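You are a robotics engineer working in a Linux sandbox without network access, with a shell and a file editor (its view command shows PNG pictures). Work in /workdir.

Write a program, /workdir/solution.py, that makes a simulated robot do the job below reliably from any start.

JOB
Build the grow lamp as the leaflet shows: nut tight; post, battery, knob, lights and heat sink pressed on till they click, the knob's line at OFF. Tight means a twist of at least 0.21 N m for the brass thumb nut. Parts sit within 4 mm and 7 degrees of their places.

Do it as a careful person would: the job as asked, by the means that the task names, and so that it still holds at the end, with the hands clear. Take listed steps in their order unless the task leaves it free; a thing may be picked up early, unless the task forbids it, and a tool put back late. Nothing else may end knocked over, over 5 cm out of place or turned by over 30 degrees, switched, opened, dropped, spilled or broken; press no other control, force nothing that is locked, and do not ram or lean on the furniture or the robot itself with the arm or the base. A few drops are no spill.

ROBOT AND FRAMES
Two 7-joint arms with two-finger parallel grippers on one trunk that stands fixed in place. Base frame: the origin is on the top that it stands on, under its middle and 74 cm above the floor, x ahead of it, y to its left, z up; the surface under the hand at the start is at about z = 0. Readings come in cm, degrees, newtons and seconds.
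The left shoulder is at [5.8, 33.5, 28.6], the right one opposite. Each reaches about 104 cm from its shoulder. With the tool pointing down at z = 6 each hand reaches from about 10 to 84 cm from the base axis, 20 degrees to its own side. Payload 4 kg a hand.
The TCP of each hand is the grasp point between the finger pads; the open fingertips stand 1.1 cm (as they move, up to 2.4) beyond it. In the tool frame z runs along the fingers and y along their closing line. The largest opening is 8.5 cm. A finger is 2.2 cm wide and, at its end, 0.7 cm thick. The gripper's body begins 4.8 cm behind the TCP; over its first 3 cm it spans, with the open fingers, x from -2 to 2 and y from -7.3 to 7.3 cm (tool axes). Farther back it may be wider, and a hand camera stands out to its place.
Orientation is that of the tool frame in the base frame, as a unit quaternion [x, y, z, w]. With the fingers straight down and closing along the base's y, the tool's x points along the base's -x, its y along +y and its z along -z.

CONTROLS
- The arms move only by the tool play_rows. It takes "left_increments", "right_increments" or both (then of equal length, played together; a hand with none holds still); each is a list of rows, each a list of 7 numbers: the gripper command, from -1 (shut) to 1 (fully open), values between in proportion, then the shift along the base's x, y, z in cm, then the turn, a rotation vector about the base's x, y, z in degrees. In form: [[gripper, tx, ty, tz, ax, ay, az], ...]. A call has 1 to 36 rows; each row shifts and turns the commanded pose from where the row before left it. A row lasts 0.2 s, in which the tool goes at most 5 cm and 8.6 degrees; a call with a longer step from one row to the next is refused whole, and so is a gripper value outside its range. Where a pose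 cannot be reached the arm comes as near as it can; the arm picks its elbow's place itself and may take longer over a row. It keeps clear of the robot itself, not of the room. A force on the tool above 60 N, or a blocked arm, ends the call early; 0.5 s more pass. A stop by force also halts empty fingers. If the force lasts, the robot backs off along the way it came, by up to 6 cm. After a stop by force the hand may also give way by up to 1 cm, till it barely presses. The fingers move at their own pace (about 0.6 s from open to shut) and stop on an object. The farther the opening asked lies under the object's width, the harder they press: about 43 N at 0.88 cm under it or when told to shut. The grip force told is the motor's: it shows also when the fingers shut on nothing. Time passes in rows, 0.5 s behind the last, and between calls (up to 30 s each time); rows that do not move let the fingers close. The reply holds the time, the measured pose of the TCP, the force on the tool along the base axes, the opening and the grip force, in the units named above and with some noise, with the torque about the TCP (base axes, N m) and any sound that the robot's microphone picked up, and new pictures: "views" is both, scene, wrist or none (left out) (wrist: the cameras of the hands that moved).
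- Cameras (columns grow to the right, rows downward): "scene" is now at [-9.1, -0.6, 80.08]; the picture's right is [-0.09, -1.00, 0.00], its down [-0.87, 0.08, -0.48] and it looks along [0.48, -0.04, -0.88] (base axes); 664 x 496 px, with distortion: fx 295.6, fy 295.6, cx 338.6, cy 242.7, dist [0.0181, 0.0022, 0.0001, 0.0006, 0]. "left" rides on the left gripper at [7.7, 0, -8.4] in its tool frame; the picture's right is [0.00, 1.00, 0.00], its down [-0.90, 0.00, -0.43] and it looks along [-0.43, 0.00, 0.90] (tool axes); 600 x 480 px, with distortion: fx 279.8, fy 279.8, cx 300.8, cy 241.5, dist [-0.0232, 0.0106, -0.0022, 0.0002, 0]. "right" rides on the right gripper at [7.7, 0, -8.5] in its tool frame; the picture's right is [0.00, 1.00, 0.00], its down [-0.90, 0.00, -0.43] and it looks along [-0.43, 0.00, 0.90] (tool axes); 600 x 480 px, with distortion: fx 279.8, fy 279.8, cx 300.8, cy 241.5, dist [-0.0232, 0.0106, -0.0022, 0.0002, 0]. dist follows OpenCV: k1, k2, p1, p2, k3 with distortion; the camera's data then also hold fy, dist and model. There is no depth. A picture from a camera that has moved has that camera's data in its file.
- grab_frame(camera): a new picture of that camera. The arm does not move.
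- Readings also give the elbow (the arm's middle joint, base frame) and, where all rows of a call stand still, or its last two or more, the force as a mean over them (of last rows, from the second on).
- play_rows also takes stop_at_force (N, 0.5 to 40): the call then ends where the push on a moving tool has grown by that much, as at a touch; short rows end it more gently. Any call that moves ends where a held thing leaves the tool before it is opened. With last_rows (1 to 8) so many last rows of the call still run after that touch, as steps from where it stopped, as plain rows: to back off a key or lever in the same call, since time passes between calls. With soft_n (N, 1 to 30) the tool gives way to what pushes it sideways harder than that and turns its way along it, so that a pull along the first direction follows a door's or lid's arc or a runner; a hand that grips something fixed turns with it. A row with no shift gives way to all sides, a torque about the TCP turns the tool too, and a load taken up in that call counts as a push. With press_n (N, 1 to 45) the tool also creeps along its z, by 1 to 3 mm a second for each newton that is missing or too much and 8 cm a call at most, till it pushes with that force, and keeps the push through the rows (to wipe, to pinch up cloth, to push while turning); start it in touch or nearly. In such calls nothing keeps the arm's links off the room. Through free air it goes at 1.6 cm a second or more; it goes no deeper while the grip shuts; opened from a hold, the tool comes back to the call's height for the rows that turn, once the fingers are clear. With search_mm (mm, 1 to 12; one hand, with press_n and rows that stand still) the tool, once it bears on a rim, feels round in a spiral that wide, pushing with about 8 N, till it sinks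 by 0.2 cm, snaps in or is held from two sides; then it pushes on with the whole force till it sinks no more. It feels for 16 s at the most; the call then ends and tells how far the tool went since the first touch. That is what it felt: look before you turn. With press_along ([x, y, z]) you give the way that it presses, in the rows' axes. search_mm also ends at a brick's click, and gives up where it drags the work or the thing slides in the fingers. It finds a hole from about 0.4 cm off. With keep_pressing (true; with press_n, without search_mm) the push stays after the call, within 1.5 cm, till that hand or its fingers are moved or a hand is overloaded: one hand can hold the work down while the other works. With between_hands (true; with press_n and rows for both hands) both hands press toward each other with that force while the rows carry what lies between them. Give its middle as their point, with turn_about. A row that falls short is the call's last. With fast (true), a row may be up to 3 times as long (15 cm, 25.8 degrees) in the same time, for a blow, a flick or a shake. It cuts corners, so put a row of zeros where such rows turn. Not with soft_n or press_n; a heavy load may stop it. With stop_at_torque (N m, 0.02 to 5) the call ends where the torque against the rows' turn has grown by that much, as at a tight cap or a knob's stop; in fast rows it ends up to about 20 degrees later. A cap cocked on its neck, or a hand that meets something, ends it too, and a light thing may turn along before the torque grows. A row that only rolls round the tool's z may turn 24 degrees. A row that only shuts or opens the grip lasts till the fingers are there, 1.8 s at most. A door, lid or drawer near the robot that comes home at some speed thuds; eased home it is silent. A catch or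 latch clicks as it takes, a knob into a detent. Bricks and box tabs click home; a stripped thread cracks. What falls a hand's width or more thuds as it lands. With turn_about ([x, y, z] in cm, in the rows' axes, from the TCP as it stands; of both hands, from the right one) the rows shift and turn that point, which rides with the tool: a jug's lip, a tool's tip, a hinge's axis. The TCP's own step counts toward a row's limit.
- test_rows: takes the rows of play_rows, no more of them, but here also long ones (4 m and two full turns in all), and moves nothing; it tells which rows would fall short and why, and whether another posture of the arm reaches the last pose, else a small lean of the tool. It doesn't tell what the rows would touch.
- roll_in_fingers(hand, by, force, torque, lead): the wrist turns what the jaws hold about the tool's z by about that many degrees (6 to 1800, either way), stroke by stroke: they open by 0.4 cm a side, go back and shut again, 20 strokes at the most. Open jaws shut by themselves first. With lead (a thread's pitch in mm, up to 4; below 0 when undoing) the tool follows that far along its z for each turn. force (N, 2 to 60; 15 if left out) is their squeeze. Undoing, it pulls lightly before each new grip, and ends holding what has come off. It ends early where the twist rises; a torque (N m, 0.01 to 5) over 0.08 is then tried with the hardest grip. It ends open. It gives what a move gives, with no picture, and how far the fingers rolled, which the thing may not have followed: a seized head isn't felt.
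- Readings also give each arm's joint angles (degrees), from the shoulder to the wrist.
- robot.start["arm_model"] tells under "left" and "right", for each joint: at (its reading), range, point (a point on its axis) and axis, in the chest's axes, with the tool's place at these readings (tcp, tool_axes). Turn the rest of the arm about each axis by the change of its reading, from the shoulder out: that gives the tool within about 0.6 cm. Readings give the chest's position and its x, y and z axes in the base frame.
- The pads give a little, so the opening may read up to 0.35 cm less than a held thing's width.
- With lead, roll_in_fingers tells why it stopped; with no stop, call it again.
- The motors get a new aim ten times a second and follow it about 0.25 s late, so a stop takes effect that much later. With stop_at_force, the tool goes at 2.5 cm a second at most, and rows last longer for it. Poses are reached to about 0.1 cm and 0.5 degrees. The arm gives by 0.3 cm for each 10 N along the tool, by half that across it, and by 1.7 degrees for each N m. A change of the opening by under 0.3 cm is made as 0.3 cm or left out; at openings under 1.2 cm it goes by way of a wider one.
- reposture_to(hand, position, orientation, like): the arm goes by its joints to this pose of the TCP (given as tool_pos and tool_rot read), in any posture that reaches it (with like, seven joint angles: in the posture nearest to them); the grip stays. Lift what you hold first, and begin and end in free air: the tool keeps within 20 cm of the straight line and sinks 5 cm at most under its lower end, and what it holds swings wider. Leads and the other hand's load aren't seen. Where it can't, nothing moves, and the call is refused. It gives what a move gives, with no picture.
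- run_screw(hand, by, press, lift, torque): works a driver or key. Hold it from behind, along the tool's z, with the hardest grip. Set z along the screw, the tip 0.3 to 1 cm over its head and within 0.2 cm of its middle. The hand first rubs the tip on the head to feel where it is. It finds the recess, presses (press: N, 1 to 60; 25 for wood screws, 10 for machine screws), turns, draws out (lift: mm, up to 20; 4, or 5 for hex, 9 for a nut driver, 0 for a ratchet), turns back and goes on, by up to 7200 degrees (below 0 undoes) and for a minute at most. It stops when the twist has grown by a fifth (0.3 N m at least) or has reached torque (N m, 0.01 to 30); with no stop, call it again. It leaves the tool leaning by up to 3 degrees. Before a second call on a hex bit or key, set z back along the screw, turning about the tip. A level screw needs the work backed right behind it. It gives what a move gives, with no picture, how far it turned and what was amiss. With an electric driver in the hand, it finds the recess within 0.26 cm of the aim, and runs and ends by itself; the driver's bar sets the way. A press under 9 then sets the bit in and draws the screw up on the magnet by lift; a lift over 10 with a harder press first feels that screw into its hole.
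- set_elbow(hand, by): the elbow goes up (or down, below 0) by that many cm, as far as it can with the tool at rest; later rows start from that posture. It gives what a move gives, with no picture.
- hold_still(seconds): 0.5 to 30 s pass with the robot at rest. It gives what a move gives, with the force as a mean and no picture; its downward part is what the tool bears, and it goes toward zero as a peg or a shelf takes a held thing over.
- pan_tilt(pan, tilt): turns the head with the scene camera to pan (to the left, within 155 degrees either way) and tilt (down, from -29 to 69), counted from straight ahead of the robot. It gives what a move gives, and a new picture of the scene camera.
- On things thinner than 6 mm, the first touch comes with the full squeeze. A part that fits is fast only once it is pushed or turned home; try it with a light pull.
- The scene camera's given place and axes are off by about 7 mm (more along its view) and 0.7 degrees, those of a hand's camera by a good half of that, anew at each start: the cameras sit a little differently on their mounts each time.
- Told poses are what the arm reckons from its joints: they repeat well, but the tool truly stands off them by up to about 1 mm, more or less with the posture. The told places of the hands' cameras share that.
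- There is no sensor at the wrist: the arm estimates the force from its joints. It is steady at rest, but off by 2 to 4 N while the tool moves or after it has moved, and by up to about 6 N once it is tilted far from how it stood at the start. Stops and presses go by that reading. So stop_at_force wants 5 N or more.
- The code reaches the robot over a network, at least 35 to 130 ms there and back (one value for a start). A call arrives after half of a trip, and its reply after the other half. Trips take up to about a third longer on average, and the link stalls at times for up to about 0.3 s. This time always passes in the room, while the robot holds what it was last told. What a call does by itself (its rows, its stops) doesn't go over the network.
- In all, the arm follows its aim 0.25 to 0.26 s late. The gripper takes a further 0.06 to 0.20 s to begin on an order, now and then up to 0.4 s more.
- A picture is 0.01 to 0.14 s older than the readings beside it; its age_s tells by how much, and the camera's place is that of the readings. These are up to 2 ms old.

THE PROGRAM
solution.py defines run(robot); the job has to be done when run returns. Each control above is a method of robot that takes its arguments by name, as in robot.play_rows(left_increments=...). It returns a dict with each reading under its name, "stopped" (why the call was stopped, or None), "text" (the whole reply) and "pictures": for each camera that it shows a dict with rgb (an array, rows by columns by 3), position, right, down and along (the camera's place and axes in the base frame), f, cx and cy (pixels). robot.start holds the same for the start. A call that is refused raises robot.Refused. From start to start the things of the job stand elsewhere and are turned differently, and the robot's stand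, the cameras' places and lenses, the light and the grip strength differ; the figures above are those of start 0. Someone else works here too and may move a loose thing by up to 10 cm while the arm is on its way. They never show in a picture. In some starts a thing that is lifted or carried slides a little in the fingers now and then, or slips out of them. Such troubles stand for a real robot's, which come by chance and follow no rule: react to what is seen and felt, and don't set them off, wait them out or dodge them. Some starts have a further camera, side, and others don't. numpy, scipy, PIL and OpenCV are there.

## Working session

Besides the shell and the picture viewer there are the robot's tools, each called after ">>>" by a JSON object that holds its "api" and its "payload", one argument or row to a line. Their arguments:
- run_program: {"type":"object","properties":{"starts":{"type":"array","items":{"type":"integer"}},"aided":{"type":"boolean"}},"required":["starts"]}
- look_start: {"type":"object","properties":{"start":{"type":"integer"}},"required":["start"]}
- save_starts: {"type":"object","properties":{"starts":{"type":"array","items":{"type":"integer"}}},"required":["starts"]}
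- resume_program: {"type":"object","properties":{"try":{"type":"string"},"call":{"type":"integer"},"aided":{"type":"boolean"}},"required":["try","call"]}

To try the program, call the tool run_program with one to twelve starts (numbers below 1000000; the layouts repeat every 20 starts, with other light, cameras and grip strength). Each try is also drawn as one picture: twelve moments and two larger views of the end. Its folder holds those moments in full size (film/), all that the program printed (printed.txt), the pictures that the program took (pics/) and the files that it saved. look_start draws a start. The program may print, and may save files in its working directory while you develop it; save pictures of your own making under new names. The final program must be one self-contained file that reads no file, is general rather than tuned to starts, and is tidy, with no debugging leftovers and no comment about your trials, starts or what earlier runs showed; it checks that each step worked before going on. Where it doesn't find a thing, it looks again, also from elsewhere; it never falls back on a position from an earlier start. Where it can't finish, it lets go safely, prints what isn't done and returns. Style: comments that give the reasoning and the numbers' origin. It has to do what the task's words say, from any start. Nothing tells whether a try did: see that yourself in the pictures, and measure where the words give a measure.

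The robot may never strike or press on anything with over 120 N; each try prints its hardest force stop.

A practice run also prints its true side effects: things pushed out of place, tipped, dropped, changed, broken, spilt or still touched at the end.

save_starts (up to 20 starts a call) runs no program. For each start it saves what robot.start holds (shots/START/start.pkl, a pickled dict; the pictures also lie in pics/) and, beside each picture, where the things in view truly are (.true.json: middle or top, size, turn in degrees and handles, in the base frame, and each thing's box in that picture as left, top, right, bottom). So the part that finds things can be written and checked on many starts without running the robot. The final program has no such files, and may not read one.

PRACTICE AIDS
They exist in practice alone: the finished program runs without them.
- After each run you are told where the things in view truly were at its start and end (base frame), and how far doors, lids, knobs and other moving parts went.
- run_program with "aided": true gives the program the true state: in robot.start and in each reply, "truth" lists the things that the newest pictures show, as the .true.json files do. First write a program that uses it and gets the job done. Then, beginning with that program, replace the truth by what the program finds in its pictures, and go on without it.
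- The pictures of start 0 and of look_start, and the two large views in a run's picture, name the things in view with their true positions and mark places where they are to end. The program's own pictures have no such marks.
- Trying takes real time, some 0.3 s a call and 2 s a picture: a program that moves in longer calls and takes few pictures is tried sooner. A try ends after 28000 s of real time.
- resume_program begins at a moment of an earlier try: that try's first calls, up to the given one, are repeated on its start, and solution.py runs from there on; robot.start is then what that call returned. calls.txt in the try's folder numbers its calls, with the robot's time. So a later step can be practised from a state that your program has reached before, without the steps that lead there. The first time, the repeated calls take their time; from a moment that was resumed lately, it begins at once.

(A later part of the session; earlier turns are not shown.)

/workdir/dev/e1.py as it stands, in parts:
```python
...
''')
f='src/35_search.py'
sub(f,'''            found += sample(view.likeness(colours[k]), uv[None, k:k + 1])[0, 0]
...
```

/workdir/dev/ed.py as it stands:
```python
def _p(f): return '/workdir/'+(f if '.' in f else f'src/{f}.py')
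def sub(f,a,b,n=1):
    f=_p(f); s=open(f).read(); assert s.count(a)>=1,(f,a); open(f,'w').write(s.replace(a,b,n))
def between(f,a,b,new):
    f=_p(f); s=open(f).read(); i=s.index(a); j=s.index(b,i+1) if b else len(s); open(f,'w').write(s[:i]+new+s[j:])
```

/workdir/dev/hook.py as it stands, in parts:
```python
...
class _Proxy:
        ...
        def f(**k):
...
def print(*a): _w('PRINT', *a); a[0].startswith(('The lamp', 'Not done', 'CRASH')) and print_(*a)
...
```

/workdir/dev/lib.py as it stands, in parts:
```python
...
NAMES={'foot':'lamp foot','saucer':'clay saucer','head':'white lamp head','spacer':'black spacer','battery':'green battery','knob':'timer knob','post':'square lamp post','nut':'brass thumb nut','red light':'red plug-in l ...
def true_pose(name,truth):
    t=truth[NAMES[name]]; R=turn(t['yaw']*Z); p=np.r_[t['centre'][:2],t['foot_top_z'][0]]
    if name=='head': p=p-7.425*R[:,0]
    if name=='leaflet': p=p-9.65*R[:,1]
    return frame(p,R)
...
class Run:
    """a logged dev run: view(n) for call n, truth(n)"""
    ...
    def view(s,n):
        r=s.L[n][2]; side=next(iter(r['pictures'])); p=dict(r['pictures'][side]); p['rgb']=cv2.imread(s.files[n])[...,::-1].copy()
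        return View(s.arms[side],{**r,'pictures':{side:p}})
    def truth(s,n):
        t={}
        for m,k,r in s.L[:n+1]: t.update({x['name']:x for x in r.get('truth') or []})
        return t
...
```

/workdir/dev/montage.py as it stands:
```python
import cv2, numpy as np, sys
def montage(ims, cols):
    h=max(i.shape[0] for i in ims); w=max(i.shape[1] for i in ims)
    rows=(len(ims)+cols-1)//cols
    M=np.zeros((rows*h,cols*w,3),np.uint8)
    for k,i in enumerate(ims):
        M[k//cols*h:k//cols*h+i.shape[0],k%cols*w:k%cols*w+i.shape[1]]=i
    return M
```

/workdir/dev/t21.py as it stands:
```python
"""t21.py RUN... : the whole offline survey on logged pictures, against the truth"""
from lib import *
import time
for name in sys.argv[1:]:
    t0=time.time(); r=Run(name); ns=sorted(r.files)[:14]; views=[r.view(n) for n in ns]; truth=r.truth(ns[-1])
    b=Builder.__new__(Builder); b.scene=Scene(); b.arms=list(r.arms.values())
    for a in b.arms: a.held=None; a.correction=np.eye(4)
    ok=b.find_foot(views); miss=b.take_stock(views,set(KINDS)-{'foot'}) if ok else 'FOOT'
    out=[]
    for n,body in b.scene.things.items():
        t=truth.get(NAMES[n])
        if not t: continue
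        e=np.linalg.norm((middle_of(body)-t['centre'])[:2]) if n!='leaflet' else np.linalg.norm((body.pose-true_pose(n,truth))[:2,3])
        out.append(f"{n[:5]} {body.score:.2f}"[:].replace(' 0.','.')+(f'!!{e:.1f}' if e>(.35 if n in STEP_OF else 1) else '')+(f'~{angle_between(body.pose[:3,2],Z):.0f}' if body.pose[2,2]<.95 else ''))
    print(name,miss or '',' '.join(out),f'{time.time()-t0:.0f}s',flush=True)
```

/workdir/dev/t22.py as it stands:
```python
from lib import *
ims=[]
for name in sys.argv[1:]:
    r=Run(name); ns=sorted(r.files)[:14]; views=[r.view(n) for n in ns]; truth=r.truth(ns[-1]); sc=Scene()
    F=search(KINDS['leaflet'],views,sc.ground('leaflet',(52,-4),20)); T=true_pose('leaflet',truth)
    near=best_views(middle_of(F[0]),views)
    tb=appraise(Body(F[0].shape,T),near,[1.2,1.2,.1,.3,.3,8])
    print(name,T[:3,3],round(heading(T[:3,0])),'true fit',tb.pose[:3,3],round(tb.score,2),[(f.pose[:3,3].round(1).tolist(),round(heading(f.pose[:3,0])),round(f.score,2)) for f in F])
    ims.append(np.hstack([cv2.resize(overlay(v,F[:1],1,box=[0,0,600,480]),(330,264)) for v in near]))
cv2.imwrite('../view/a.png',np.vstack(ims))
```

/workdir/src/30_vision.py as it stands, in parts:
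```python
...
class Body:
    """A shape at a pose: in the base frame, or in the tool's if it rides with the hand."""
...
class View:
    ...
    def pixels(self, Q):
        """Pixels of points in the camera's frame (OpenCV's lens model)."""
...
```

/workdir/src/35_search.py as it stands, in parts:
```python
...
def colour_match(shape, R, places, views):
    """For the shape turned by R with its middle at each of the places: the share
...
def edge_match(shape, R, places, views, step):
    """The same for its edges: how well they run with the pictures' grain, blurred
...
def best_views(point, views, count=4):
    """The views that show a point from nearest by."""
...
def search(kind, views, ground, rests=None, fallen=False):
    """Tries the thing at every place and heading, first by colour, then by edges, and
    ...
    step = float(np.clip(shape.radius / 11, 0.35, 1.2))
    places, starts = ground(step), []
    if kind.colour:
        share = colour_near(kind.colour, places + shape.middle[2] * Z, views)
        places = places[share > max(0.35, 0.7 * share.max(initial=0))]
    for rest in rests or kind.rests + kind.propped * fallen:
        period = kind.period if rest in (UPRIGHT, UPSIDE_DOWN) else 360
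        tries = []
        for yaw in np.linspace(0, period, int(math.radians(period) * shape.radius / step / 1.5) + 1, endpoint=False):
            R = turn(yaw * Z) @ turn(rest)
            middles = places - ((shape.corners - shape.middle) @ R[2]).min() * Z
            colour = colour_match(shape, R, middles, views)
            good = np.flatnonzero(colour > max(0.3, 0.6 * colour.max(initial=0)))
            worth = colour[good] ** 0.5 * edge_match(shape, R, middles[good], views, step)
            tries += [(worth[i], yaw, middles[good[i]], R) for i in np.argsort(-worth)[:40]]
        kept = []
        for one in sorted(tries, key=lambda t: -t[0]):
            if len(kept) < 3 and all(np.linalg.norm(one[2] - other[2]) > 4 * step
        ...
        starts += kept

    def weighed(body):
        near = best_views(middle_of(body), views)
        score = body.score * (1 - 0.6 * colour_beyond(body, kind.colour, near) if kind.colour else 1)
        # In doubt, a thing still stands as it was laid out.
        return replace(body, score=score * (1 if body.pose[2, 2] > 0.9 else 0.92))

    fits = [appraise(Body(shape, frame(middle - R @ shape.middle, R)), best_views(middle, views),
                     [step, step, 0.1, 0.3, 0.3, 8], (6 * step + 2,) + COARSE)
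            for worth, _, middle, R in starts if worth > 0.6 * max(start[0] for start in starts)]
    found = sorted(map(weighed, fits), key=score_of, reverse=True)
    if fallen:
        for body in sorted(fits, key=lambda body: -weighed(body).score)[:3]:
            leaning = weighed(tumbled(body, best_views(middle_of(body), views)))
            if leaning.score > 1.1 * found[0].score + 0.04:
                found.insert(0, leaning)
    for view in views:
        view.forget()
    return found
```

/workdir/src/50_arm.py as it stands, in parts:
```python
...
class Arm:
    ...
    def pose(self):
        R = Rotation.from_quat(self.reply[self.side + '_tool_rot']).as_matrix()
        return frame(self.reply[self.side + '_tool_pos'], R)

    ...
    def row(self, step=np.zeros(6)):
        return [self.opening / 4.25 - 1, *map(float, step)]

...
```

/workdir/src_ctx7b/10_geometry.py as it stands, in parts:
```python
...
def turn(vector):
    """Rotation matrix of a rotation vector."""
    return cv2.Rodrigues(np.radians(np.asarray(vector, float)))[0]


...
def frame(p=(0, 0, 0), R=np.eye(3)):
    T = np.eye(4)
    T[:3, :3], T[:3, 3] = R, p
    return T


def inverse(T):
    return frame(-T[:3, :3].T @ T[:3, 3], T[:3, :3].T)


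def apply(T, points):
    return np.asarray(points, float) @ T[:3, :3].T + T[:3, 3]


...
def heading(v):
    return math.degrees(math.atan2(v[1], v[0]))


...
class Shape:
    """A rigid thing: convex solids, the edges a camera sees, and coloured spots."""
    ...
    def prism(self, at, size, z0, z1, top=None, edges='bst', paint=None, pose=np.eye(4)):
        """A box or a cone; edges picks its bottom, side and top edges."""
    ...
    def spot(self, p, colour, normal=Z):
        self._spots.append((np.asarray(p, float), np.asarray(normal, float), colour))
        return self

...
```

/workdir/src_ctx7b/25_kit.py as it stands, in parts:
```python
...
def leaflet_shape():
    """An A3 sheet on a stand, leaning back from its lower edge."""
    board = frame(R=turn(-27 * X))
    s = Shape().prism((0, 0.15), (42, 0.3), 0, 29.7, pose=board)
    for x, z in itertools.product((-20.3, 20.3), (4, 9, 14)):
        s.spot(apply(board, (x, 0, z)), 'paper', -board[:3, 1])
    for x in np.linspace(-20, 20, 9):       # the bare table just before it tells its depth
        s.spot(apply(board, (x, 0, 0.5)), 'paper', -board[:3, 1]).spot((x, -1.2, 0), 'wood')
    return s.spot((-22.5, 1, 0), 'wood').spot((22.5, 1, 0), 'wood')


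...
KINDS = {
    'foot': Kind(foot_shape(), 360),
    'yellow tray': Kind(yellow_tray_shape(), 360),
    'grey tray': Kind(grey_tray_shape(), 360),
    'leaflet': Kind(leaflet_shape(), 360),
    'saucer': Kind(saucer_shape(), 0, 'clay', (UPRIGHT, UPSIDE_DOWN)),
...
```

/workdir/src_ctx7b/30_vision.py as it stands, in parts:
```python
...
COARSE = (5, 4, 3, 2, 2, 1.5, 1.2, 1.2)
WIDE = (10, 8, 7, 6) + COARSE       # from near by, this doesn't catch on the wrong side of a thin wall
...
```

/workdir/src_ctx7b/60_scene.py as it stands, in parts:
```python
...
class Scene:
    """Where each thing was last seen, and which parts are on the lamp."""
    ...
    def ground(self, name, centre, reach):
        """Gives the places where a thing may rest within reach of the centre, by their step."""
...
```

View /workdir/view/a.png

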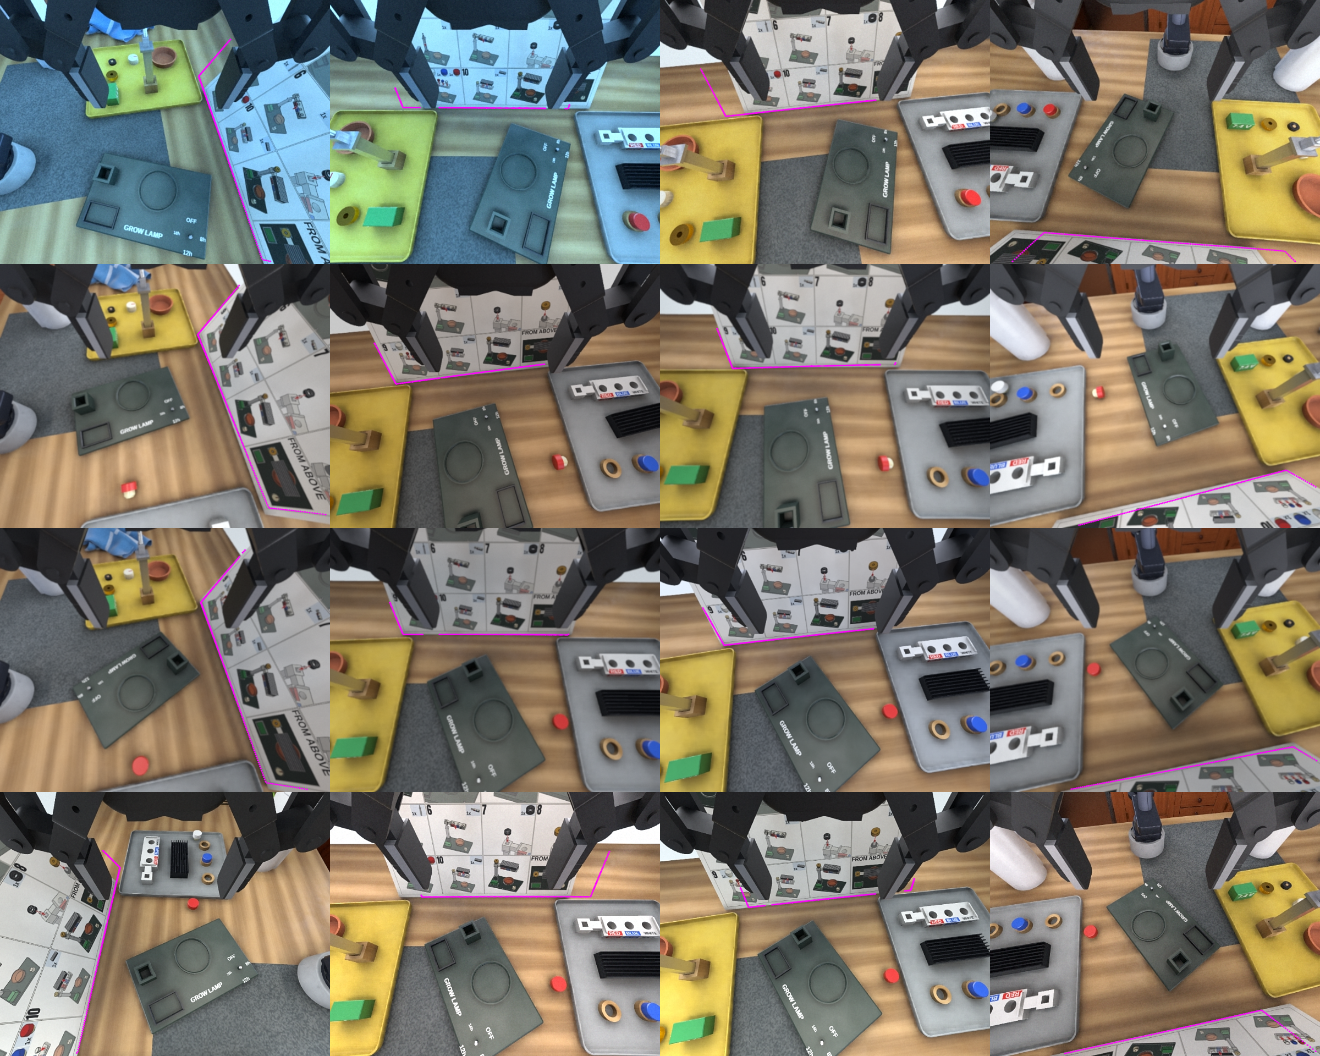

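```bash
cd /workdir/dev; python3 - <<'E'
from ed import *
sub('25_kit',"board = frame(R=turn(-27 * X))","board = frame(0.35 * Z, turn(-27 * X))")
sub('35_search',"""        for yaw in np.linspace(0, period, int(math.radians(period) * shape.radius / step / 1.5) + 1, endpoint=False):
""","""        count = 4 * math.ceil(math.radians(period) * shape.radius / step / 6)       # square to the table too
        for yaw in np.linspace(0, period, count or 1, endpoint=False):
""")
E
(python3 t22.py 021_start36 018_start4 021_start39 020_start19 021_start30 021_start31 021_start32 021_start33 021_start34 021_start35 > /tmp/a.txt & python3 t22.py 021_start37 021_start38 020_start16 020_start17 020_start18 020_start23 020_start26 020_start28 020_start29 019_start0 019_start1 019_start2 > /tmp/b.txt; wait); cat /tmp/a.txt /tmp/b.txt | sed 's/np.float64//g' | cut -c1-170
```

```text
021_start36 [45.85 -7.    0.  ] -90 true fit [45.78 -7.04  0.06] 0.92 [([46.0, -2.1, -0.3], -90, (0.7)), ([46.6, 3.3, -1.1], -90, (0.61)), ([46.7, -6.9, -0.6], -89, (0.55
018_start4 [45.85 -2.    0.  ] -90 true fit [45.92 -1.94 -0.03] 0.86 [([46.0, -6.4, -0.2], -90, (0.71)), ([46.5, -1.3, -1.0], -89, (0.68)), ([46.5, 8.7, 0.1], -90, (0.57)
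021_start39 [45.85 -2.    0.  ] -90 true fit [45.84 -2.06  0.07] 0.88 [([45.9, -6.7, -0.1], -90, (0.7)), ([46.5, -1.7, -0.8], -89, (0.62)), ([45.2, 8.3, 0.3], -86, (0.41)
020_start19 [45.85 -2.    0.  ] -90 true fit [45.86 -2.17 -0.01] 0.9 [([46.0, -7.6, -0.3], -90, (0.72)), ([46.7, -2.0, -0.5], -88, (0.62)), ([45.3, 8.3, 0.3], -86, (0.41)
021_start30 [ 50.85 -12.     0.  ] -90 true fit [ 50.86 -12.02   0.03] 0.8 [([51.2, -11.8, -0.4], -90, (0.79)), ([49.8, 4.5, -0.2], 90, (0.23)), ([50.1, -1.4, -0.1], 91, 
021_start31 [45.85 -2.    0.  ] -90 true fit [45.94 -1.99 -0.03] 0.9 [([46.0, -6.3, -0.3], -90, (0.77)), ([46.7, -1.6, -1.0], -88, (0.69)), ([46.6, 8.6, -0.9], -91, (0.51
021_start32 [50.85  3.    0.  ] -90 true fit [51.09  2.96 -0.1 ] 0.85 [([51.4, 3.7, -0.5], -90, (0.83)), ([49.7, -3.7, -0.3], 90, (0.33)), ([49.6, 1.5, -0.3], 90, (0.31))
021_start33 [ 46.45 -12.6    0.  ] -90 true fit [ 46.47 -12.65   0.11] 0.89 [([46.5, -12.6, 0.1], -90, (0.89)), ([46.5, -1.6, -0.0], -90, (0.62)), ([46.6, 8.5, -0.1], -90
021_start34 [46.35 -6.9   0.  ] -90 true fit [46.37 -7.12  0.07] 0.93 [([46.4, -7.1, 0.1], -90, (0.94)), ([46.3, 3.8, 0.1], -90, (0.63))]
021_start35 [ 50.85 -12.     0.  ] -90 true fit [ 50.85 -12.17   0.03] 0.89 [([50.9, -12.2, -0.1], -90, (0.88)), ([49.3, -2.2, -0.3], 90, (0.29)), ([49.5, 4.6, -0.3], 90,
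021_start37 [51.45  4.57  0.  ] -91 true fit [51.5   4.66 -0.03] 0.89 [([51.5, 4.7, -0.0], -91, (0.86)), ([49.6, -3.0, -0.3], 90, (0.32)), ([49.6, 2.4, -0.4], 90, (0.27))
021_start38 [45.85 -2.    0.  ] -90 true fit [45.75 -2.11  0.14] 0.86 [([45.8, -7.3, 0.1], -90, (0.65)), ([46.8, -1.6, -0.5], -89, (0.6)), ([45.8, 8.4, -0.3], -89, (0.5))
020_start16 [45.85 -7.    0.  ] -90 true fit [45.87 -7.08  0.1 ] 0.89 [([46.7, -6.4, -1.2], -90, (0.67))]
020_start17 [51.45  4.57  0.  ] -91 true fit [51.48  4.65 -0.06] 0.87 [([51.5, 4.6, -0.1], -91, (0.86)), ([49.4, 3.2, -0.4], 91, (0.32)), ([49.6, -3.5, -0.3], 90, (0.32))
020_start18 [45.85 -2.    0.  ] -90 true fit [45.92 -2.08  0.06] 0.86 [([46.1, -2.1, -0.1], -90, (0.9)), ([46.2, -7.5, -0.3], -90, (0.73)), ([46.6, 8.4, -0.8], -90, (0.5)
020_start23 [45.85 -2.    0.  ] -90 true fit [45.91 -1.8  -0.18] 0.76 [([45.9, -6.4, -0.2], -91, (0.65)), ([46.8, -1.5, -0.7], -89, (0.55)), ([45.4, 8.4, 0.2], -87, (0.41
020_start26 [46.65 -3.03  0.  ] -91 true fit [46.72 -3.08 -0.04] 0.95 [([46.8, -3.0, -0.1], -91, (0.95)), ([46.7, -9.6, -0.2], -92, (0.51)), ([44.7, -2.9, -0.1], 90, (0.2
020_start28 [51.35  2.2   0.  ] -90 true fit [51.43  2.22 -0.1 ] 0.88 [([51.5, 2.2, -0.1], -90, (0.88)), ([49.5, -5.5, -0.3], 90, (0.33)), ([49.5, -0.5, -0.3], 90, (0.33)
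020_start29 [45.85 -2.    0.  ] -90 true fit [45.96 -2.02  0.08] 0.89 [([46.5, -2.7, -0.6], -89, (0.65)), ([46.4, -8.8, -0.6], -90, (0.59)), ([46.4, 8.7, -0.5], -91, (0.5
019_start0 [45.85 -2.    0.  ] -90 true fit [45.85 -2.09  0.14] 0.79 [([46.6, -1.5, -0.9], -90, (0.76)), ([46.1, -9.1, -0.3], -90, (0.64)), ([46.6, 8.5, -0.7], -89, (0.42
019_start1 [45.85 -2.    0.  ] -90 true fit [45.94 -1.93  0.01] 0.85 [([46.2, -6.6, -0.4], -90, (0.72)), ([46.7, -0.9, -1.1], -90, (0.62)), ([46.6, 8.7, -1.0], -91, (0.48
019_start2 [51.35 -7.83  0.  ] -91 true fit [51.43 -7.71  0.03] 0.9 [([51.5, -7.8, -0.0], -91, (0.9)), ([49.9, -6.1, -0.1], 90, (0.32)), ([49.8, 4.8, -0.1], 90, (0.28))]
```

```bash
cd /workdir/dev; cat > t23.py <<'E'
from lib import *
_a=appraise; starts=[]
def appraise(b,v,s,r=COARSE): starts.append((b,v)); return _a(b,v,s,r)
import lib; lib.appraise=appraise
for name in sys.argv[1:]:
    r=Run(name); ns=sorted(r.files)[:14]; views=[r.view(n) for n in ns]; truth=r.truth(ns[-1]); sc=Scene(); starts.clear()
    F=search(KINDS['leaflet'],views,sc.ground('leaflet',(52,-4),20)); T=true_pose('leaflet',truth); print(name,T[:3,3])
    for b,v in starts[:2]:
        print('  ',b.pose[:3,3],round(heading(b.pose[:3,0])),[(f.pose[:3,3].round(1).tolist(),float(round(f.score,2))) for f in (_a(b,v,[1.2,1.2,z,t,t,8],R) for z,t,R in ((.01,.02,(9,)+COARSE),(.01,.02,(14,12)+WIDE)))])
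E
python3 t23.py 021_start36 018_start4 021_start39 020_start19 021_start38 020_start16 019_start1
```

```text
021_start36 [45.85 -7.    0.  ]
   [46.72 -7.2  -0.21] -90 [([46.4, -7.1, -0.2], 0.6), ([46.3, -7.0, -0.2], 0.6)]
   [46.72  3.6  -0.21] -90 [([46.4, 3.6, -0.2], 0.55), ([45.6, 3.3, -0.2], 0.45)]
018_start4 [45.85 -2.    0.  ]
   [46.72 -1.2  -0.21] -90 [([46.5, -1.3, -0.2], 0.5), ([46.5, -2.0, -0.2], 0.51)]
   [46.72 -6.   -0.21] -90 [([46.0, -6.4, -0.2], 0.71), ([46.0, -5.6, -0.2], 0.73)]
021_start39 [45.85 -2.    0.  ]
   [46.72 -2.4  -0.21] -90 [([46.3, -2.1, -0.2], 0.57), ([46.3, -2.2, -0.2], 0.57)]
   [45.54  7.93 -0.21] -86 [([45.4, 8.3, -0.2], 0.38), ([45.3, 8.5, -0.2], 0.38)]
020_start19 [45.85 -2.    0.  ]
   [46.72 -2.4  -0.21] -90 [([46.5, -2.2, -0.2], 0.6), ([46.5, -2.3, -0.2], 0.58)]
   [45.54 -6.73 -0.21] -94 [([46.0, -7.6, -0.2], 0.72), ([46.0, -7.6, -0.2], 0.72)]
021_start38 [45.85 -2.    0.  ]
   [46.72 -2.4  -0.21] -90 [([46.5, -2.1, -0.2], 0.58), ([46.5, -2.1, -0.2], 0.57)]
   [45.52 -7.2  -0.21] -90 [([45.8, -6.6, -0.2], 0.61), ([45.8, -7.2, -0.2], 0.58)]
020_start16 [45.85 -7.    0.  ]
   [46.72 -7.2  -0.21] -90 [([46.0, -7.0, -0.2], 0.84), ([46.0, -7.0, -0.2], 0.84)]
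019_start1 [45.85 -2.    0.  ]
   [46.72 -1.2  -0.21] -90 [([46.3, -1.1, -0.2], 0.5), ([46.7, -1.9, -0.2], 0.49)]
   [45.54 -5.53 -0.21] -94 [([46.1, -6.8, -0.2], 0.69), ([46.1, -5.9, -0.2], 0.68)]
```

```bash
cd /workdir/dev; python3 - <<'E'
from ed import *
sub('25_kit',"s = Shape().prism((0, 0.15), (42, 0.3), 0, 29.7, pose=board)","s = Shape().prism((0, 0.15), (42, 0.3), 0, 29.7, pose=board).prism((0, 3), (40, 4), 0, 0.2, edges='')")
sub('25_kit',".spot((x, -1.2, 0), 'wood')",".spot((x, -0.8, 0), 'wood')")
sub('25_kit',"s.spot(apply(board, (x, 0, 0.5)), 'paper'","s.spot(apply(board, (x, 0, 0.4)), 'paper'")
E
sed -i 's/near=best_views(middle_of(F\[0\]),views)$/near=best_views(middle_of(F[0]),views); F=F[:2]/; s/round(f.score,2)) for/float(round(f.score,2))) for/' t22.py
(python3 t22.py 021_start36 018_start4 021_start39 020_start19 021_start30 021_start31 021_start32 021_start33 021_start34 021_start35 > /tmp/a.txt & python3 t22.py 021_start37 021_start38 020_start16 020_start17 020_start18 020_start23 020_start26 020_start28 020_start29 019_start0 019_start1 019_start2 > /tmp/b.txt; wait); cat /tmp/a.txt /tmp/b.txt | sed 's/true fit.*\] 0\.[0-9]* \[(/ /' | cut -c1-170
```

```text
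021_start36 [45.85 -7.    0.  ] -90  [45.9, -7.0, -0.1], -90, 0.94), ([45.8, 3.8, -0.1], -90, 0.69)]
018_start4 [45.85 -2.    0.  ] -90  [45.9, -7.6, -0.1], -90, 0.64), ([46.6, -2.6, -0.6], -88, 0.53)]
021_start39 [45.85 -2.    0.  ] -90  [45.8, -2.2, 0.0], -90, 0.88), ([45.2, 8.3, 0.5], -86, 0.4)]
020_start19 [45.85 -2.    0.  ] -90  [45.9, -2.2, -0.1], -90, 0.89), ([45.8, -8.2, -0.0], -90, 0.68)]
021_start30 [ 50.85 -12.     0.  ] -90  [50.9, -12.0, 0.0], -90, 0.83), ([49.7, 3.3, -0.0], 90, 0.25)]
021_start31 [45.85 -2.    0.  ] -90  [46.0, -7.3, -0.2], -90, 0.74), ([46.2, -2.3, 0.1], -89, 0.67)]
021_start32 [50.85  3.    0.  ] -90  [51.3, 3.7, -0.4], -91, 0.84), ([49.9, -4.6, 0.1], 90, 0.27)]
021_start33 [ 46.45 -12.6    0.  ] -90  [46.5, -12.7, 0.1], -90, 0.91), ([46.5, -2.2, 0.0], -90, 0.62)]
021_start34 [46.35 -6.9   0.  ] -90  [46.4, -7.1, 0.1], -90, 0.95), ([46.3, 3.8, 0.1], -90, 0.63)]
021_start35 [ 50.85 -12.     0.  ] -90  [50.9, -12.2, 0.0], -90, 0.89), ([49.4, -1.7, -0.1], 91, 0.27)]
021_start37 [51.45  4.57  0.  ] -91  [51.4, 4.7, 0.0], -91, 0.87), ([49.8, -4.7, -0.0], 90, 0.3)]
021_start38 [45.85 -2.    0.  ] -90  [46.1, -1.5, -0.6], -90, 0.91), ([45.7, -8.6, 0.1], -90, 0.61)]
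020_start16 [45.85 -7.    0.  ] -90  [46.7, -6.2, -1.1], -90, 0.61), ([46.7, 3.3, -1.1], -90, 0.59)]
020_start17 [51.45  4.57  0.  ] -91  [51.5, 4.6, -0.1], -91, 0.87), ([49.7, -4.4, -0.0], 90, 0.32)]
020_start18 [45.85 -2.    0.  ] -90  [46.6, -1.6, -0.9], -89, 0.78), ([45.9, -6.4, 0.2], -90, 0.66)]
020_start23 [45.85 -2.    0.  ] -90  [46.0, -1.9, -0.4], -90, 0.81), ([45.4, 8.4, 0.3], -87, 0.41)]
020_start26 [46.65 -3.03  0.  ] -91  [46.7, -3.1, -0.0], -91, 0.96), ([46.5, -9.8, 0.1], -91, 0.61)]
020_start28 [51.35  2.2   0.  ] -90  [51.4, 2.2, -0.1], -90, 0.89), ([49.7, -1.9, -0.0], 90, 0.29)]
020_start29 [45.85 -2.    0.  ] -90  [46.4, -8.8, -0.6], -90, 0.6), ([46.4, -2.7, 0.5], -88, 0.51)]
019_start0 [45.85 -2.    0.  ] -90  [46.6, -1.5, -0.9], -90, 0.77), ([46.1, -6.7, -0.1], -90, 0.71)]
019_start1 [45.85 -2.    0.  ] -90  [46.1, -6.7, -0.4], -90, 0.72), ([46.8, -1.1, -0.9], -89, 0.55)]
019_start2 [51.35 -7.83  0.  ] -91  [51.4, -7.7, 0.0], -91, 0.91), ([49.9, -5.3, 0.1], 90, 0.37)]
```

```bash
cd /workdir/dev; python3 - <<'E'
from ed import *
sub('35_search','''    fits = [appraise(Body(shape, frame(middle - R @ shape.middle, R)), best_views(middle, views),
                     [step, step, 0.1, 0.3, 0.3, 8], (6 * step + 2,) + COARSE)
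            for worth, _, middle, R in starts if worth > 0.6 * max(start[0] for start in starts)]
''','''    def fitted(middle, R):
        if step > 1:        # a large thing has parallel lines, on which a fit from a step off would catch
            close = middle + np.mgrid[-3:4, -3:4, 0:1].reshape(3, -1).T * step / 4
            middle = close[np.argmax(colour_match(shape, R, close, views) * edge_match(shape, R, close, views, step / 4))]
        return appraise(Body(shape, frame(middle - R @ shape.middle, R)), best_views(middle, views),
                        [step, step, 0.1, 0.3, 0.3, 8], (6 * min(step, 0.7) + 2,) + COARSE)

    fits = [fitted(middle, R) for worth, _, middle, R in starts if worth > 0.6 * max(start[0] for start in starts)]
''')
E
(python3 t22.py 021_start36 018_start4 021_start39 020_start19 021_start30 021_start31 021_start32 021_start33 021_start34 021_start35 > /tmp/a.txt & python3 t22.py 021_start37 021_start38 020_start16 020_start17 020_start18 020_start23 020_start26 020_start28 020_start29 019_start0 019_start1 019_start2 > /tmp/b.txt; wait); cat /tmp/a.txt /tmp/b.txt | sed 's/true fit.*\] 0\.[0-9]* \[(/ /' | cut -c1-170
```

```text
021_start36 [45.85 -7.    0.  ] -90  [45.9, -7.0, -0.1], -90, 0.94), ([45.8, 3.8, -0.0], -90, 0.7)]
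018_start4 [45.85 -2.    0.  ] -90  [45.8, -1.9, 0.1], -90, 0.87), ([45.7, -7.3, -0.1], -92, 0.44)]
021_start39 [45.85 -2.    0.  ] -90  [45.8, -2.2, 0.0], -90, 0.88), ([45.2, 8.4, 0.4], -86, 0.41)]
020_start19 [45.85 -2.    0.  ] -90  [45.9, -2.2, -0.0], -90, 0.91), ([45.8, -7.8, -0.0], -90, 0.69)]
021_start30 [ 50.85 -12.     0.  ] -90  [50.9, -12.0, 0.0], -90, 0.83), ([50.3, -4.2, 0.2], 90, 0.19)]
021_start31 [45.85 -2.    0.  ] -90  [45.9, -2.0, -0.0], -90, 0.9), ([45.7, -6.4, 0.1], -91, 0.59)]
021_start32 [50.85  3.    0.  ] -90  [51.1, 3.0, -0.1], -90, 0.86), ([50.4, -4.2, 0.3], 89, 0.15)]
021_start33 [ 46.45 -12.6    0.  ] -90  [46.5, -12.7, 0.1], -90, 0.91), ([46.5, -2.2, 0.0], -90, 0.62)]
021_start34 [46.35 -6.9   0.  ] -90  [46.4, -7.1, 0.1], -90, 0.95), ([46.3, 3.9, 0.1], -90, 0.66)]
021_start35 [ 50.85 -12.     0.  ] -90  [50.9, -12.2, 0.0], -90, 0.89), ([48.7, -1.4, 0.0], 90, 0.32)]
021_start37 [51.45  4.57  0.  ] -91  [51.5, 4.7, -0.0], -91, 0.89), ([50.1, -4.7, -0.1], 90, 0.32)]
021_start38 [45.85 -2.    0.  ] -90  [45.9, -2.0, -0.1], -90, 0.89), ([45.7, -7.7, 0.1], -90, 0.65)]
020_start16 [45.85 -7.    0.  ] -90  [45.9, -7.0, -0.0], -90, 0.92), ([45.9, 3.8, -0.0], -90, 0.66)]
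020_start17 [51.45  4.57  0.  ] -91  [51.5, 4.6, -0.1], -91, 0.87), ([49.8, -4.5, 0.0], 90, 0.36)]
020_start18 [45.85 -2.    0.  ] -90  [45.9, -2.1, 0.1], -90, 0.86), ([45.9, 8.6, -0.0], -90, 0.63)]
020_start23 [45.85 -2.    0.  ] -90  [45.9, -1.8, -0.2], -91, 0.78), ([45.3, 8.3, 0.2], -87, 0.44)]
020_start26 [46.65 -3.03  0.  ] -91  [46.6, -3.2, 0.1], -91, 0.96), ([46.5, -9.0, 0.1], -91, 0.64)]
020_start28 [51.35  2.2   0.  ] -90  [51.4, 2.2, -0.1], -90, 0.89), ([50.4, 4.9, 0.2], 90, 0.3)]
020_start29 [45.85 -2.    0.  ] -90  [46.0, -2.1, -0.0], -90, 0.91), ([45.9, -7.5, 0.0], -90, 0.68)]
019_start0 [45.85 -2.    0.  ] -90  [45.9, -2.1, 0.1], -90, 0.8), ([46.1, -7.9, -0.1], -90, 0.69)]
019_start1 [45.85 -2.    0.  ] -90  [46.0, -2.0, -0.1], -90, 0.88), ([46.0, 8.7, -0.2], -90, 0.59)]
019_start2 [51.35 -7.83  0.  ] -91  [51.4, -7.7, 0.0], -91, 0.91), ([50.4, 5.9, -0.1], 86, 0.26)]
```

```bash
cd /workdir; cat dev/seg.sh; cd dev; sed -i 's/{body.score:.2f}"\[:\].replace(. 0\..,.\..)/"[:0]/' t21.py; (python3 t21.py 021_start36 021_start30 021_start31 021_start32 021_start33 021_start34 019_start15 018_start4 021_start35 021_start37 021_start38 021_start39 020_start16 020_start17 020_start18 020_start19 019_start0 019_start1 019_start2 019_start5 019_start7 018_start10 > /tmp/a.txt 2>&1 &) ; cd ..; for a in "34 280 300" "35 72 92" "37 272 292" "39 170 192"; do set -- $a; echo "=== $1"; dev/seg.sh 021_start$1 $2 $3 'follow|held' 230 | head -14; done
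```

```text
#!/bin/sh
# dev/seg.sh run from to : log lines between call numbers, compact
awk -v a=$2 -v b=$3 '{n=substr($1,2)+0} n>=a&&n<=b' /workdir/runs/$1/log.txt | grep -v -E "${4:-PRINT}" | sed -E "s/ +/ /g; s/^\[([0-9]+) [0-9]+\]/\1/; s/play //; s/\{'press_n': ([0-9]+)\}/p\1/; s/\{'press_n': ([0-9]+), 'search_mm': [0-9.]+\} the \w+ tool went since the first touch:/SEARCH/; s/stopped in row [0-9]+ \(\w+ hand\)://; s/; the commanded pose is now the measured one//; s/, / /g; s/follow //; s/\[ /[/g; s/ \]/]/g" | cut -c1-${5:-190}
=== 34
283 repo l {} [31.32 -3.39 26.98] F [-0.9 1.2 -1.8] w 8.51
289 search blue light 14 [31.09 -42.02 1.56] y-112.7 t58.0 s0.78 | [31.62 -41.37 1.65] y-111.2 t59.0 s0.22 T[31.2 -42.1 1.6] y-141 t60
289 !! SETBACK in choose no grip reaches it
289 PRINT blue light: no grip reaches it
289 !! SETBACK in choose no grip reaches it
289 PRINT blue light: no grip reaches it
289 !! SETBACK in choose no grip reaches it
289 PRINT blue light: no grip reaches it
289 !! SETBACK in choose no grip reaches it
289 PRINT blue light: no grip reaches it
289 !! SETBACK in choose no grip reaches it
289 PRINT blue light: no grip reaches it
289 !! SETBACK in choose no grip reaches it
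289 PRINT blue light: no grip reaches it
=== 35
72 INJECTED again battery [31.87 -2.14 7.54]
72 !! SETBACK in route it slipped out of the fingers
72 PRINT battery: it slipped out of the fingers
77 repo r {} [31.84 -2.27 27.03] F [-0.5 0.3 0.4] w 8.47
81 search battery 3 [27.66 3.27 2.08] y-114.1 t82.6 s0.81 | [27.55 3.05 1.56] y-107.9 t89.8 s0.50 T[27.7 3.2 2.1] y-114 t83
81 !! SETBACK in choose no grip reaches it
81 PRINT battery: no grip reaches it
81 !! SETBACK in choose no grip reaches it
81 PRINT battery: no grip reaches it
81 !! SETBACK in choose no grip reaches it
81 PRINT battery: no grip reaches it
81 !! SETBACK in choose no grip reaches it
81 PRINT battery: no grip reaches it
81 !! SETBACK in choose no grip reaches it
=== 37
274 l {} heard: thud [30.73 -9.13 12.78] F [3.2 2.4 1.9] w 4.52
275 INJECTED again red light [30.73 -9.13 12.76]
275 !! SETBACK in route it slipped out of the fingers
275 PRINT red light: it slipped out of the fingers
282 search red light 3 [26.7 -11.59 1.] y-3.5 t156.8 s0.45 | [26.83 -11.48 1.09] y-0.2 t180.0 s0.35 T[26.8 -11.5 1.1] y-134 t180
282 !! SETBACK in choose no grip reaches it
282 PRINT red light: no grip reaches it
282 !! SETBACK in choose no grip reaches it
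282 PRINT red light: no grip reaches it
282 !! SETBACK in choose no grip reaches it
282 PRINT red light: no grip reaches it
282 !! SETBACK in choose no grip reaches it
282 PRINT red light: no grip reaches it
282 !! SETBACK in choose no grip reaches it
=== 39
174 INJECTED again post [36.28 8.31 20.98]
174 !! SETBACK in route it slipped out of the fingers
174 PRINT post: it slipped out of the fingers
181 search post 3 [46.49 -11.3 1.02] y-0.3 t80.9 s0.53 | [45.13 -10.32 1.14] y-13.6 t88.1 s0.38 T[35.5 11.9 8.3] y-77 t0
181 !! SETBACK in choose no grip reaches it
181 PRINT post: no grip reaches it
181 !! SETBACK in choose no grip reaches it
181 PRINT post: no grip reaches it
181 !! SETBACK in choose no grip reaches it
181 PRINT post: no grip reaches it
181 !! SETBACK in choose no grip reaches it
181 PRINT post: no grip reaches it
181 !! SETBACK in choose no grip reaches it
181 PRINT post: no grip reaches it
```

```bash
cd /workdir/dev; cat t14.py; cat show.py | head -30; python3 - <<'E'
from lib import *
ims=[]
for run,n,name in (('021_start34',289,'blue light'),('021_start35',81,'battery'),('021_start37',282,'red light'),('021_start39',181,'post'),('021_start31',192,'spacer')):
    R=Run(run); ns=[k for k in sorted(R.files) if k<=n][-14 if n==289 else -3:]; t=R.truth(n)[NAMES[name]]; c=np.array(t['centre'])
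    vs=best_views(c,[R.view(k) for k in ns],3); row=[]
    for v in vs:
        uv=v.pixels(apply(inverse(v.camera),c)); h=200 if name=='post' else 75
        im=cv2.getRectSubPix(v.lens['rgb'][...,::-1].copy(),(2*h,2*h),tuple(map(float,uv))); row.append(cv2.resize(im,(260,260),interpolation=cv2.INTER_CUBIC)[::-1,::-1])
    ims.append(np.vstack(row))
cv2.imwrite('../view/a.png',np.hstack(ims))
E
```

```text
"""replays the local searches of logged runs: t14.py RUN... """
from lib import *
import re,time
def scene_at(R,n,but):
    tr=R.truth(n); b=Builder.__new__(Builder); b.scene=Scene()
    for k in NAMES:
        if NAMES[k] in tr and k!=but: b.scene.things[k]=Body(KINDS[k].shape,true_pose(k,tr))
    return b,tr
def cases(run):
    for l in open(f'/workdir/runs/{run}/log.txt'):
        m=re.match(r'\[(\d+) \d+\] search ([a-z ]+) 3 ',l)
        if m: yield int(m[1]),m[2]
def desc(f): return f"{middle_of(f).round(1)} t{angle_between(f.pose[:3,2],Z):.0f} s{f.score:.2f}"
if __name__=='__main__':
  for run in sys.argv[1:]:
    R=Run(run); last=None
    for n,name in cases(run):
        b,tr=scene_at(R,n,name); t=tr[NAMES[name]]
        if (name,t['centre'])==last or t['centre'][2]<0: continue
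        last=(name,t['centre'])
        views=[R.view(k) for k in sorted(k for k in R.files if k<=n)[-3:]]; b.note_blockers(views)
        t0=time.time(); F=search(KINDS[name],views,b.scene.ground(name,np.array(t['centre'])+[3,2,0],22),None,True)
        print(run[4:],n,name,'T',t['centre'],t['tilt'],'|',' ; '.join(desc(f) for f in F[:2]),f'{time.time()-t0:.0f}s',*([round(ribbed(F[0],views),2)] if 'sink' in name else []),flush=True)
"""show.py run:n[:name] ... : overlays of recorded fits"""
from lib import *
ims=[]
for a in sys.argv[1:]:
    run,n,*nm=a.split(':'); R=Run(run); n=int(n); rs=[r for r in R.rec(n) if not nm or r['name'].startswith(nm[0])]; r=rs[-1]; v=R.view(n)
    b=Body(KINDS[r['name']].shape,r['pose']) if r['kind']!='held' else Body(KINDS[r['name']].shape,inverse(r['tool'])@r['pose'],True)
    uv=v.pixels(apply(inverse(v.camera)@r['pose'],b.shape.corners)); c=(uv.min(0)+uv.max(0))/2; h=min(np.ptp(uv,axis=0).max()/2+22,239); c=np.clip(c,h,[600-h,480-h]); box=np.r_[c-h,c+h].astype(int)
    ims.append(cv2.resize(overlay(v,[b],320,box=box),(320,320))); print(a,r['name'],f"s{r['score']:.2f} edges {agreement(b,[v],[v.shown(b)]):.2f} colours {colours_shown(b,[v]):.2f}")
ims+=[0*ims[0]]*(-len(ims)%min(4,len(ims)))
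cv2.imwrite('/workdir/view/a.png',np.vstack([np.hstack(ims[i:i+4]) for i in range(0,len(ims),4)]))
```

View /workdir/view/a.png

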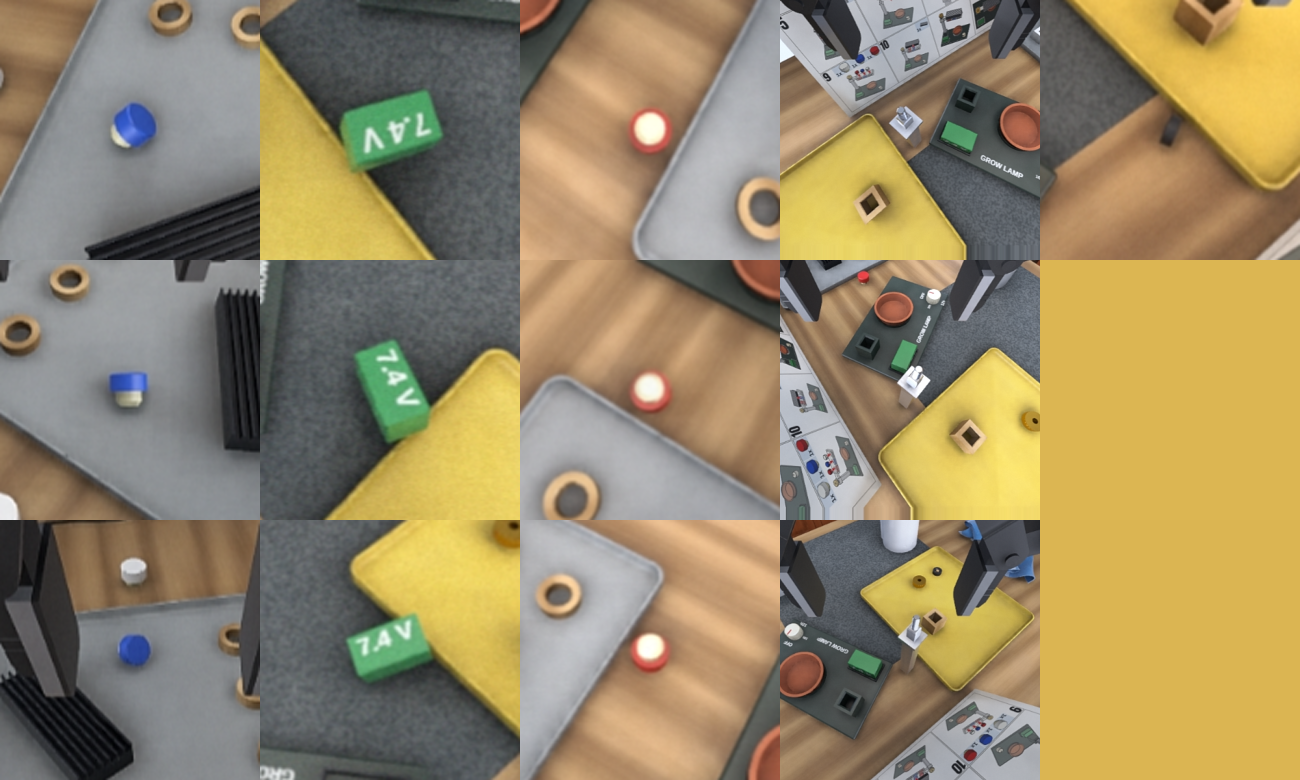

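```bash
cd /workdir/dev; cat t7.py; cat /tmp/a.txt | cut -c1-200
```

```text
"""detour planning on true scenes: t7.py layout part [rest]"""
from t5 import *
def setup(k,part):
    arms,sc=scene_of(k); b=Builder.__new__(Builder); b.arms=arms; b.scene=sc; b.failed=[]; b.parked=set(); b.detours=0
    for st in STEPS:
        if st.part==part: return b,st
        sc.put(st.part,Body(KINDS[st.part].shape,sc.seat(st))); sc.built.append(st.part)
def chain(b,st):
    out=[]
    for i in range(4):
        t=time.time()
        try: p,direct=b.choose(st)
        except Setback as e: out.append(str(e)); break
        body=b.scene.things[st.part]; tip=apply(p.grasp,(0,0,fingertip(p.hold.width)))-p.hold.middle
        out.append(f"{p.arm.side[0]} sl{slant(body.pose@p.grasp):.0f}>{slant(p.goal@p.grasp):.0f} c{p.cost:.1f} d{tip@p.grasp[:3,2]:.2f} s{tip@p.grasp[:3,0]:.1f} to{apply(p.goal,body.shape.middle).round(0)} {time.time()-t:.0f}s")
        if direct: break
        b.scene.put(st.part,Body(body.shape,p.goal))
    return ' | '.join(out)
def lay(b,st,rest,yaw,at=None):
    body=b.scene.things[st.part]; sh=body.shape; R=turn(yaw*Z)@turn(rest); m=middle_of(body) if at is None else np.array(at,float); m[2]=b.scene.floor(m[None])[0]
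    b.scene.put(st.part,Body(sh,frame(m-R@sh.middle-((sh.corners-sh.middle)@R[2]).min()*Z,R)))
if __name__=='__main__':
    for k,part,ax in ((4,'red light',[-0.07,1,0]),(15,'white light',[.35,-.94,0])):
        b,st=setup(k,part); lay(b,st,ON_SIDE,heading(ax)+90); print(k,part,b.scene.things[part].pose[:3,2],chain(b,st),flush=True)
    for k,part,rest,yaw,at in ((4,'nut',UPSIDE_DOWN,0,None),(0,'nut',UPSIDE_DOWN,0,None),(5,'nut',ON_SIDE,30,None),(1,'knob',UPSIDE_DOWN,0,None),(2,'knob',ON_SIDE,70,None),(3,'blue light',UPSIDE_DOWN,0,(22,-15,0)),(6,'heat sink',UPSIDE_DOWN,80,None),(7,'head',UPSIDE_DOWN,90,None),(8,'post',(88,0,0),90,(30,12,0)),(9,'spacer',ON_SIDE,10,(20,10,0)),(10,'battery',ON_SIDE,40,None)):
        b,st=setup(k,part); lay(b,st,rest,yaw,at); print(k,part,rest,chain(b,st),flush=True)
```

```bash
cd /workdir/dev; cat /tmp/a.txt; pgrep -af t21; cat t5.py | head -30; grep -n 'out.append' t21.py
```

```text
from lib import *
import time
class Rb: pass
def scene_of(k):
    L=pickle.load(open(sorted(glob.glob(f'/workdir/runs/01[12]_start{k}/log.pkl'))[-1],'rb')); truth={}
    for x in L: truth.update({t['name']:t for t in x['truth']})
    rb=Rb(); rb.start=L[0]; arms=[Arm(rb,s) for s in ('right','left')]; sc=Scene()
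    for n in NAMES:
        T=true_pose(n,truth); t=truth[NAMES[n]]
        if t['tilt']>45: R=turn(t['yaw']*Z)@turn(ON_SIDE); T=frame(np.array(t['centre'])-R@KINDS[n].shape.middle,R)
        sc.put(n,Body(KINDS[n].shape,T))
    return arms,sc
if __name__=='__main__':
  for k in map(int,sys.argv[1:]):
    arms,sc=scene_of(k); out=[]; t0=time.time()
    for st in STEPS:
        t=time.time(); seat=sc.seat(st); b=sc.things[st.part]
        p=plan_move(arms,st,b,[shifted(seat,st.proud*Z)@s for s in st.spins],sc.others(st.part)+[TABLE,TRUNK],(),(0,) if st.part=='nut' else LEANS)
        out.append(f"{st.part[:4]}:{p.arm.side[0]}{slant(b.pose@p.grasp):.0f}/{apply(p.grasp,(0,0,fingertip(p.hold.width)))[2]-p.hold.low:.1f}{'n'*(p.opening<p.hold.width+1)}/{p.cost:.1f}" if p else st.part+':NONE')
        sc.put(st.part,Body(b.shape,seat)); sc.built.append(st.part)
    print(k,*out,f'{time.time()-t0:.0f}s',flush=True)
14:        out.append(f"{n[:5]} "[:0]+(f'!!{e:.1f}' if e>(.35 if n in STEP_OF else 1) else '')+(f'~{angle_between(body.pose[:3,2],Z):.0f}' if body.pose[2,2]<.95 else ''))
```

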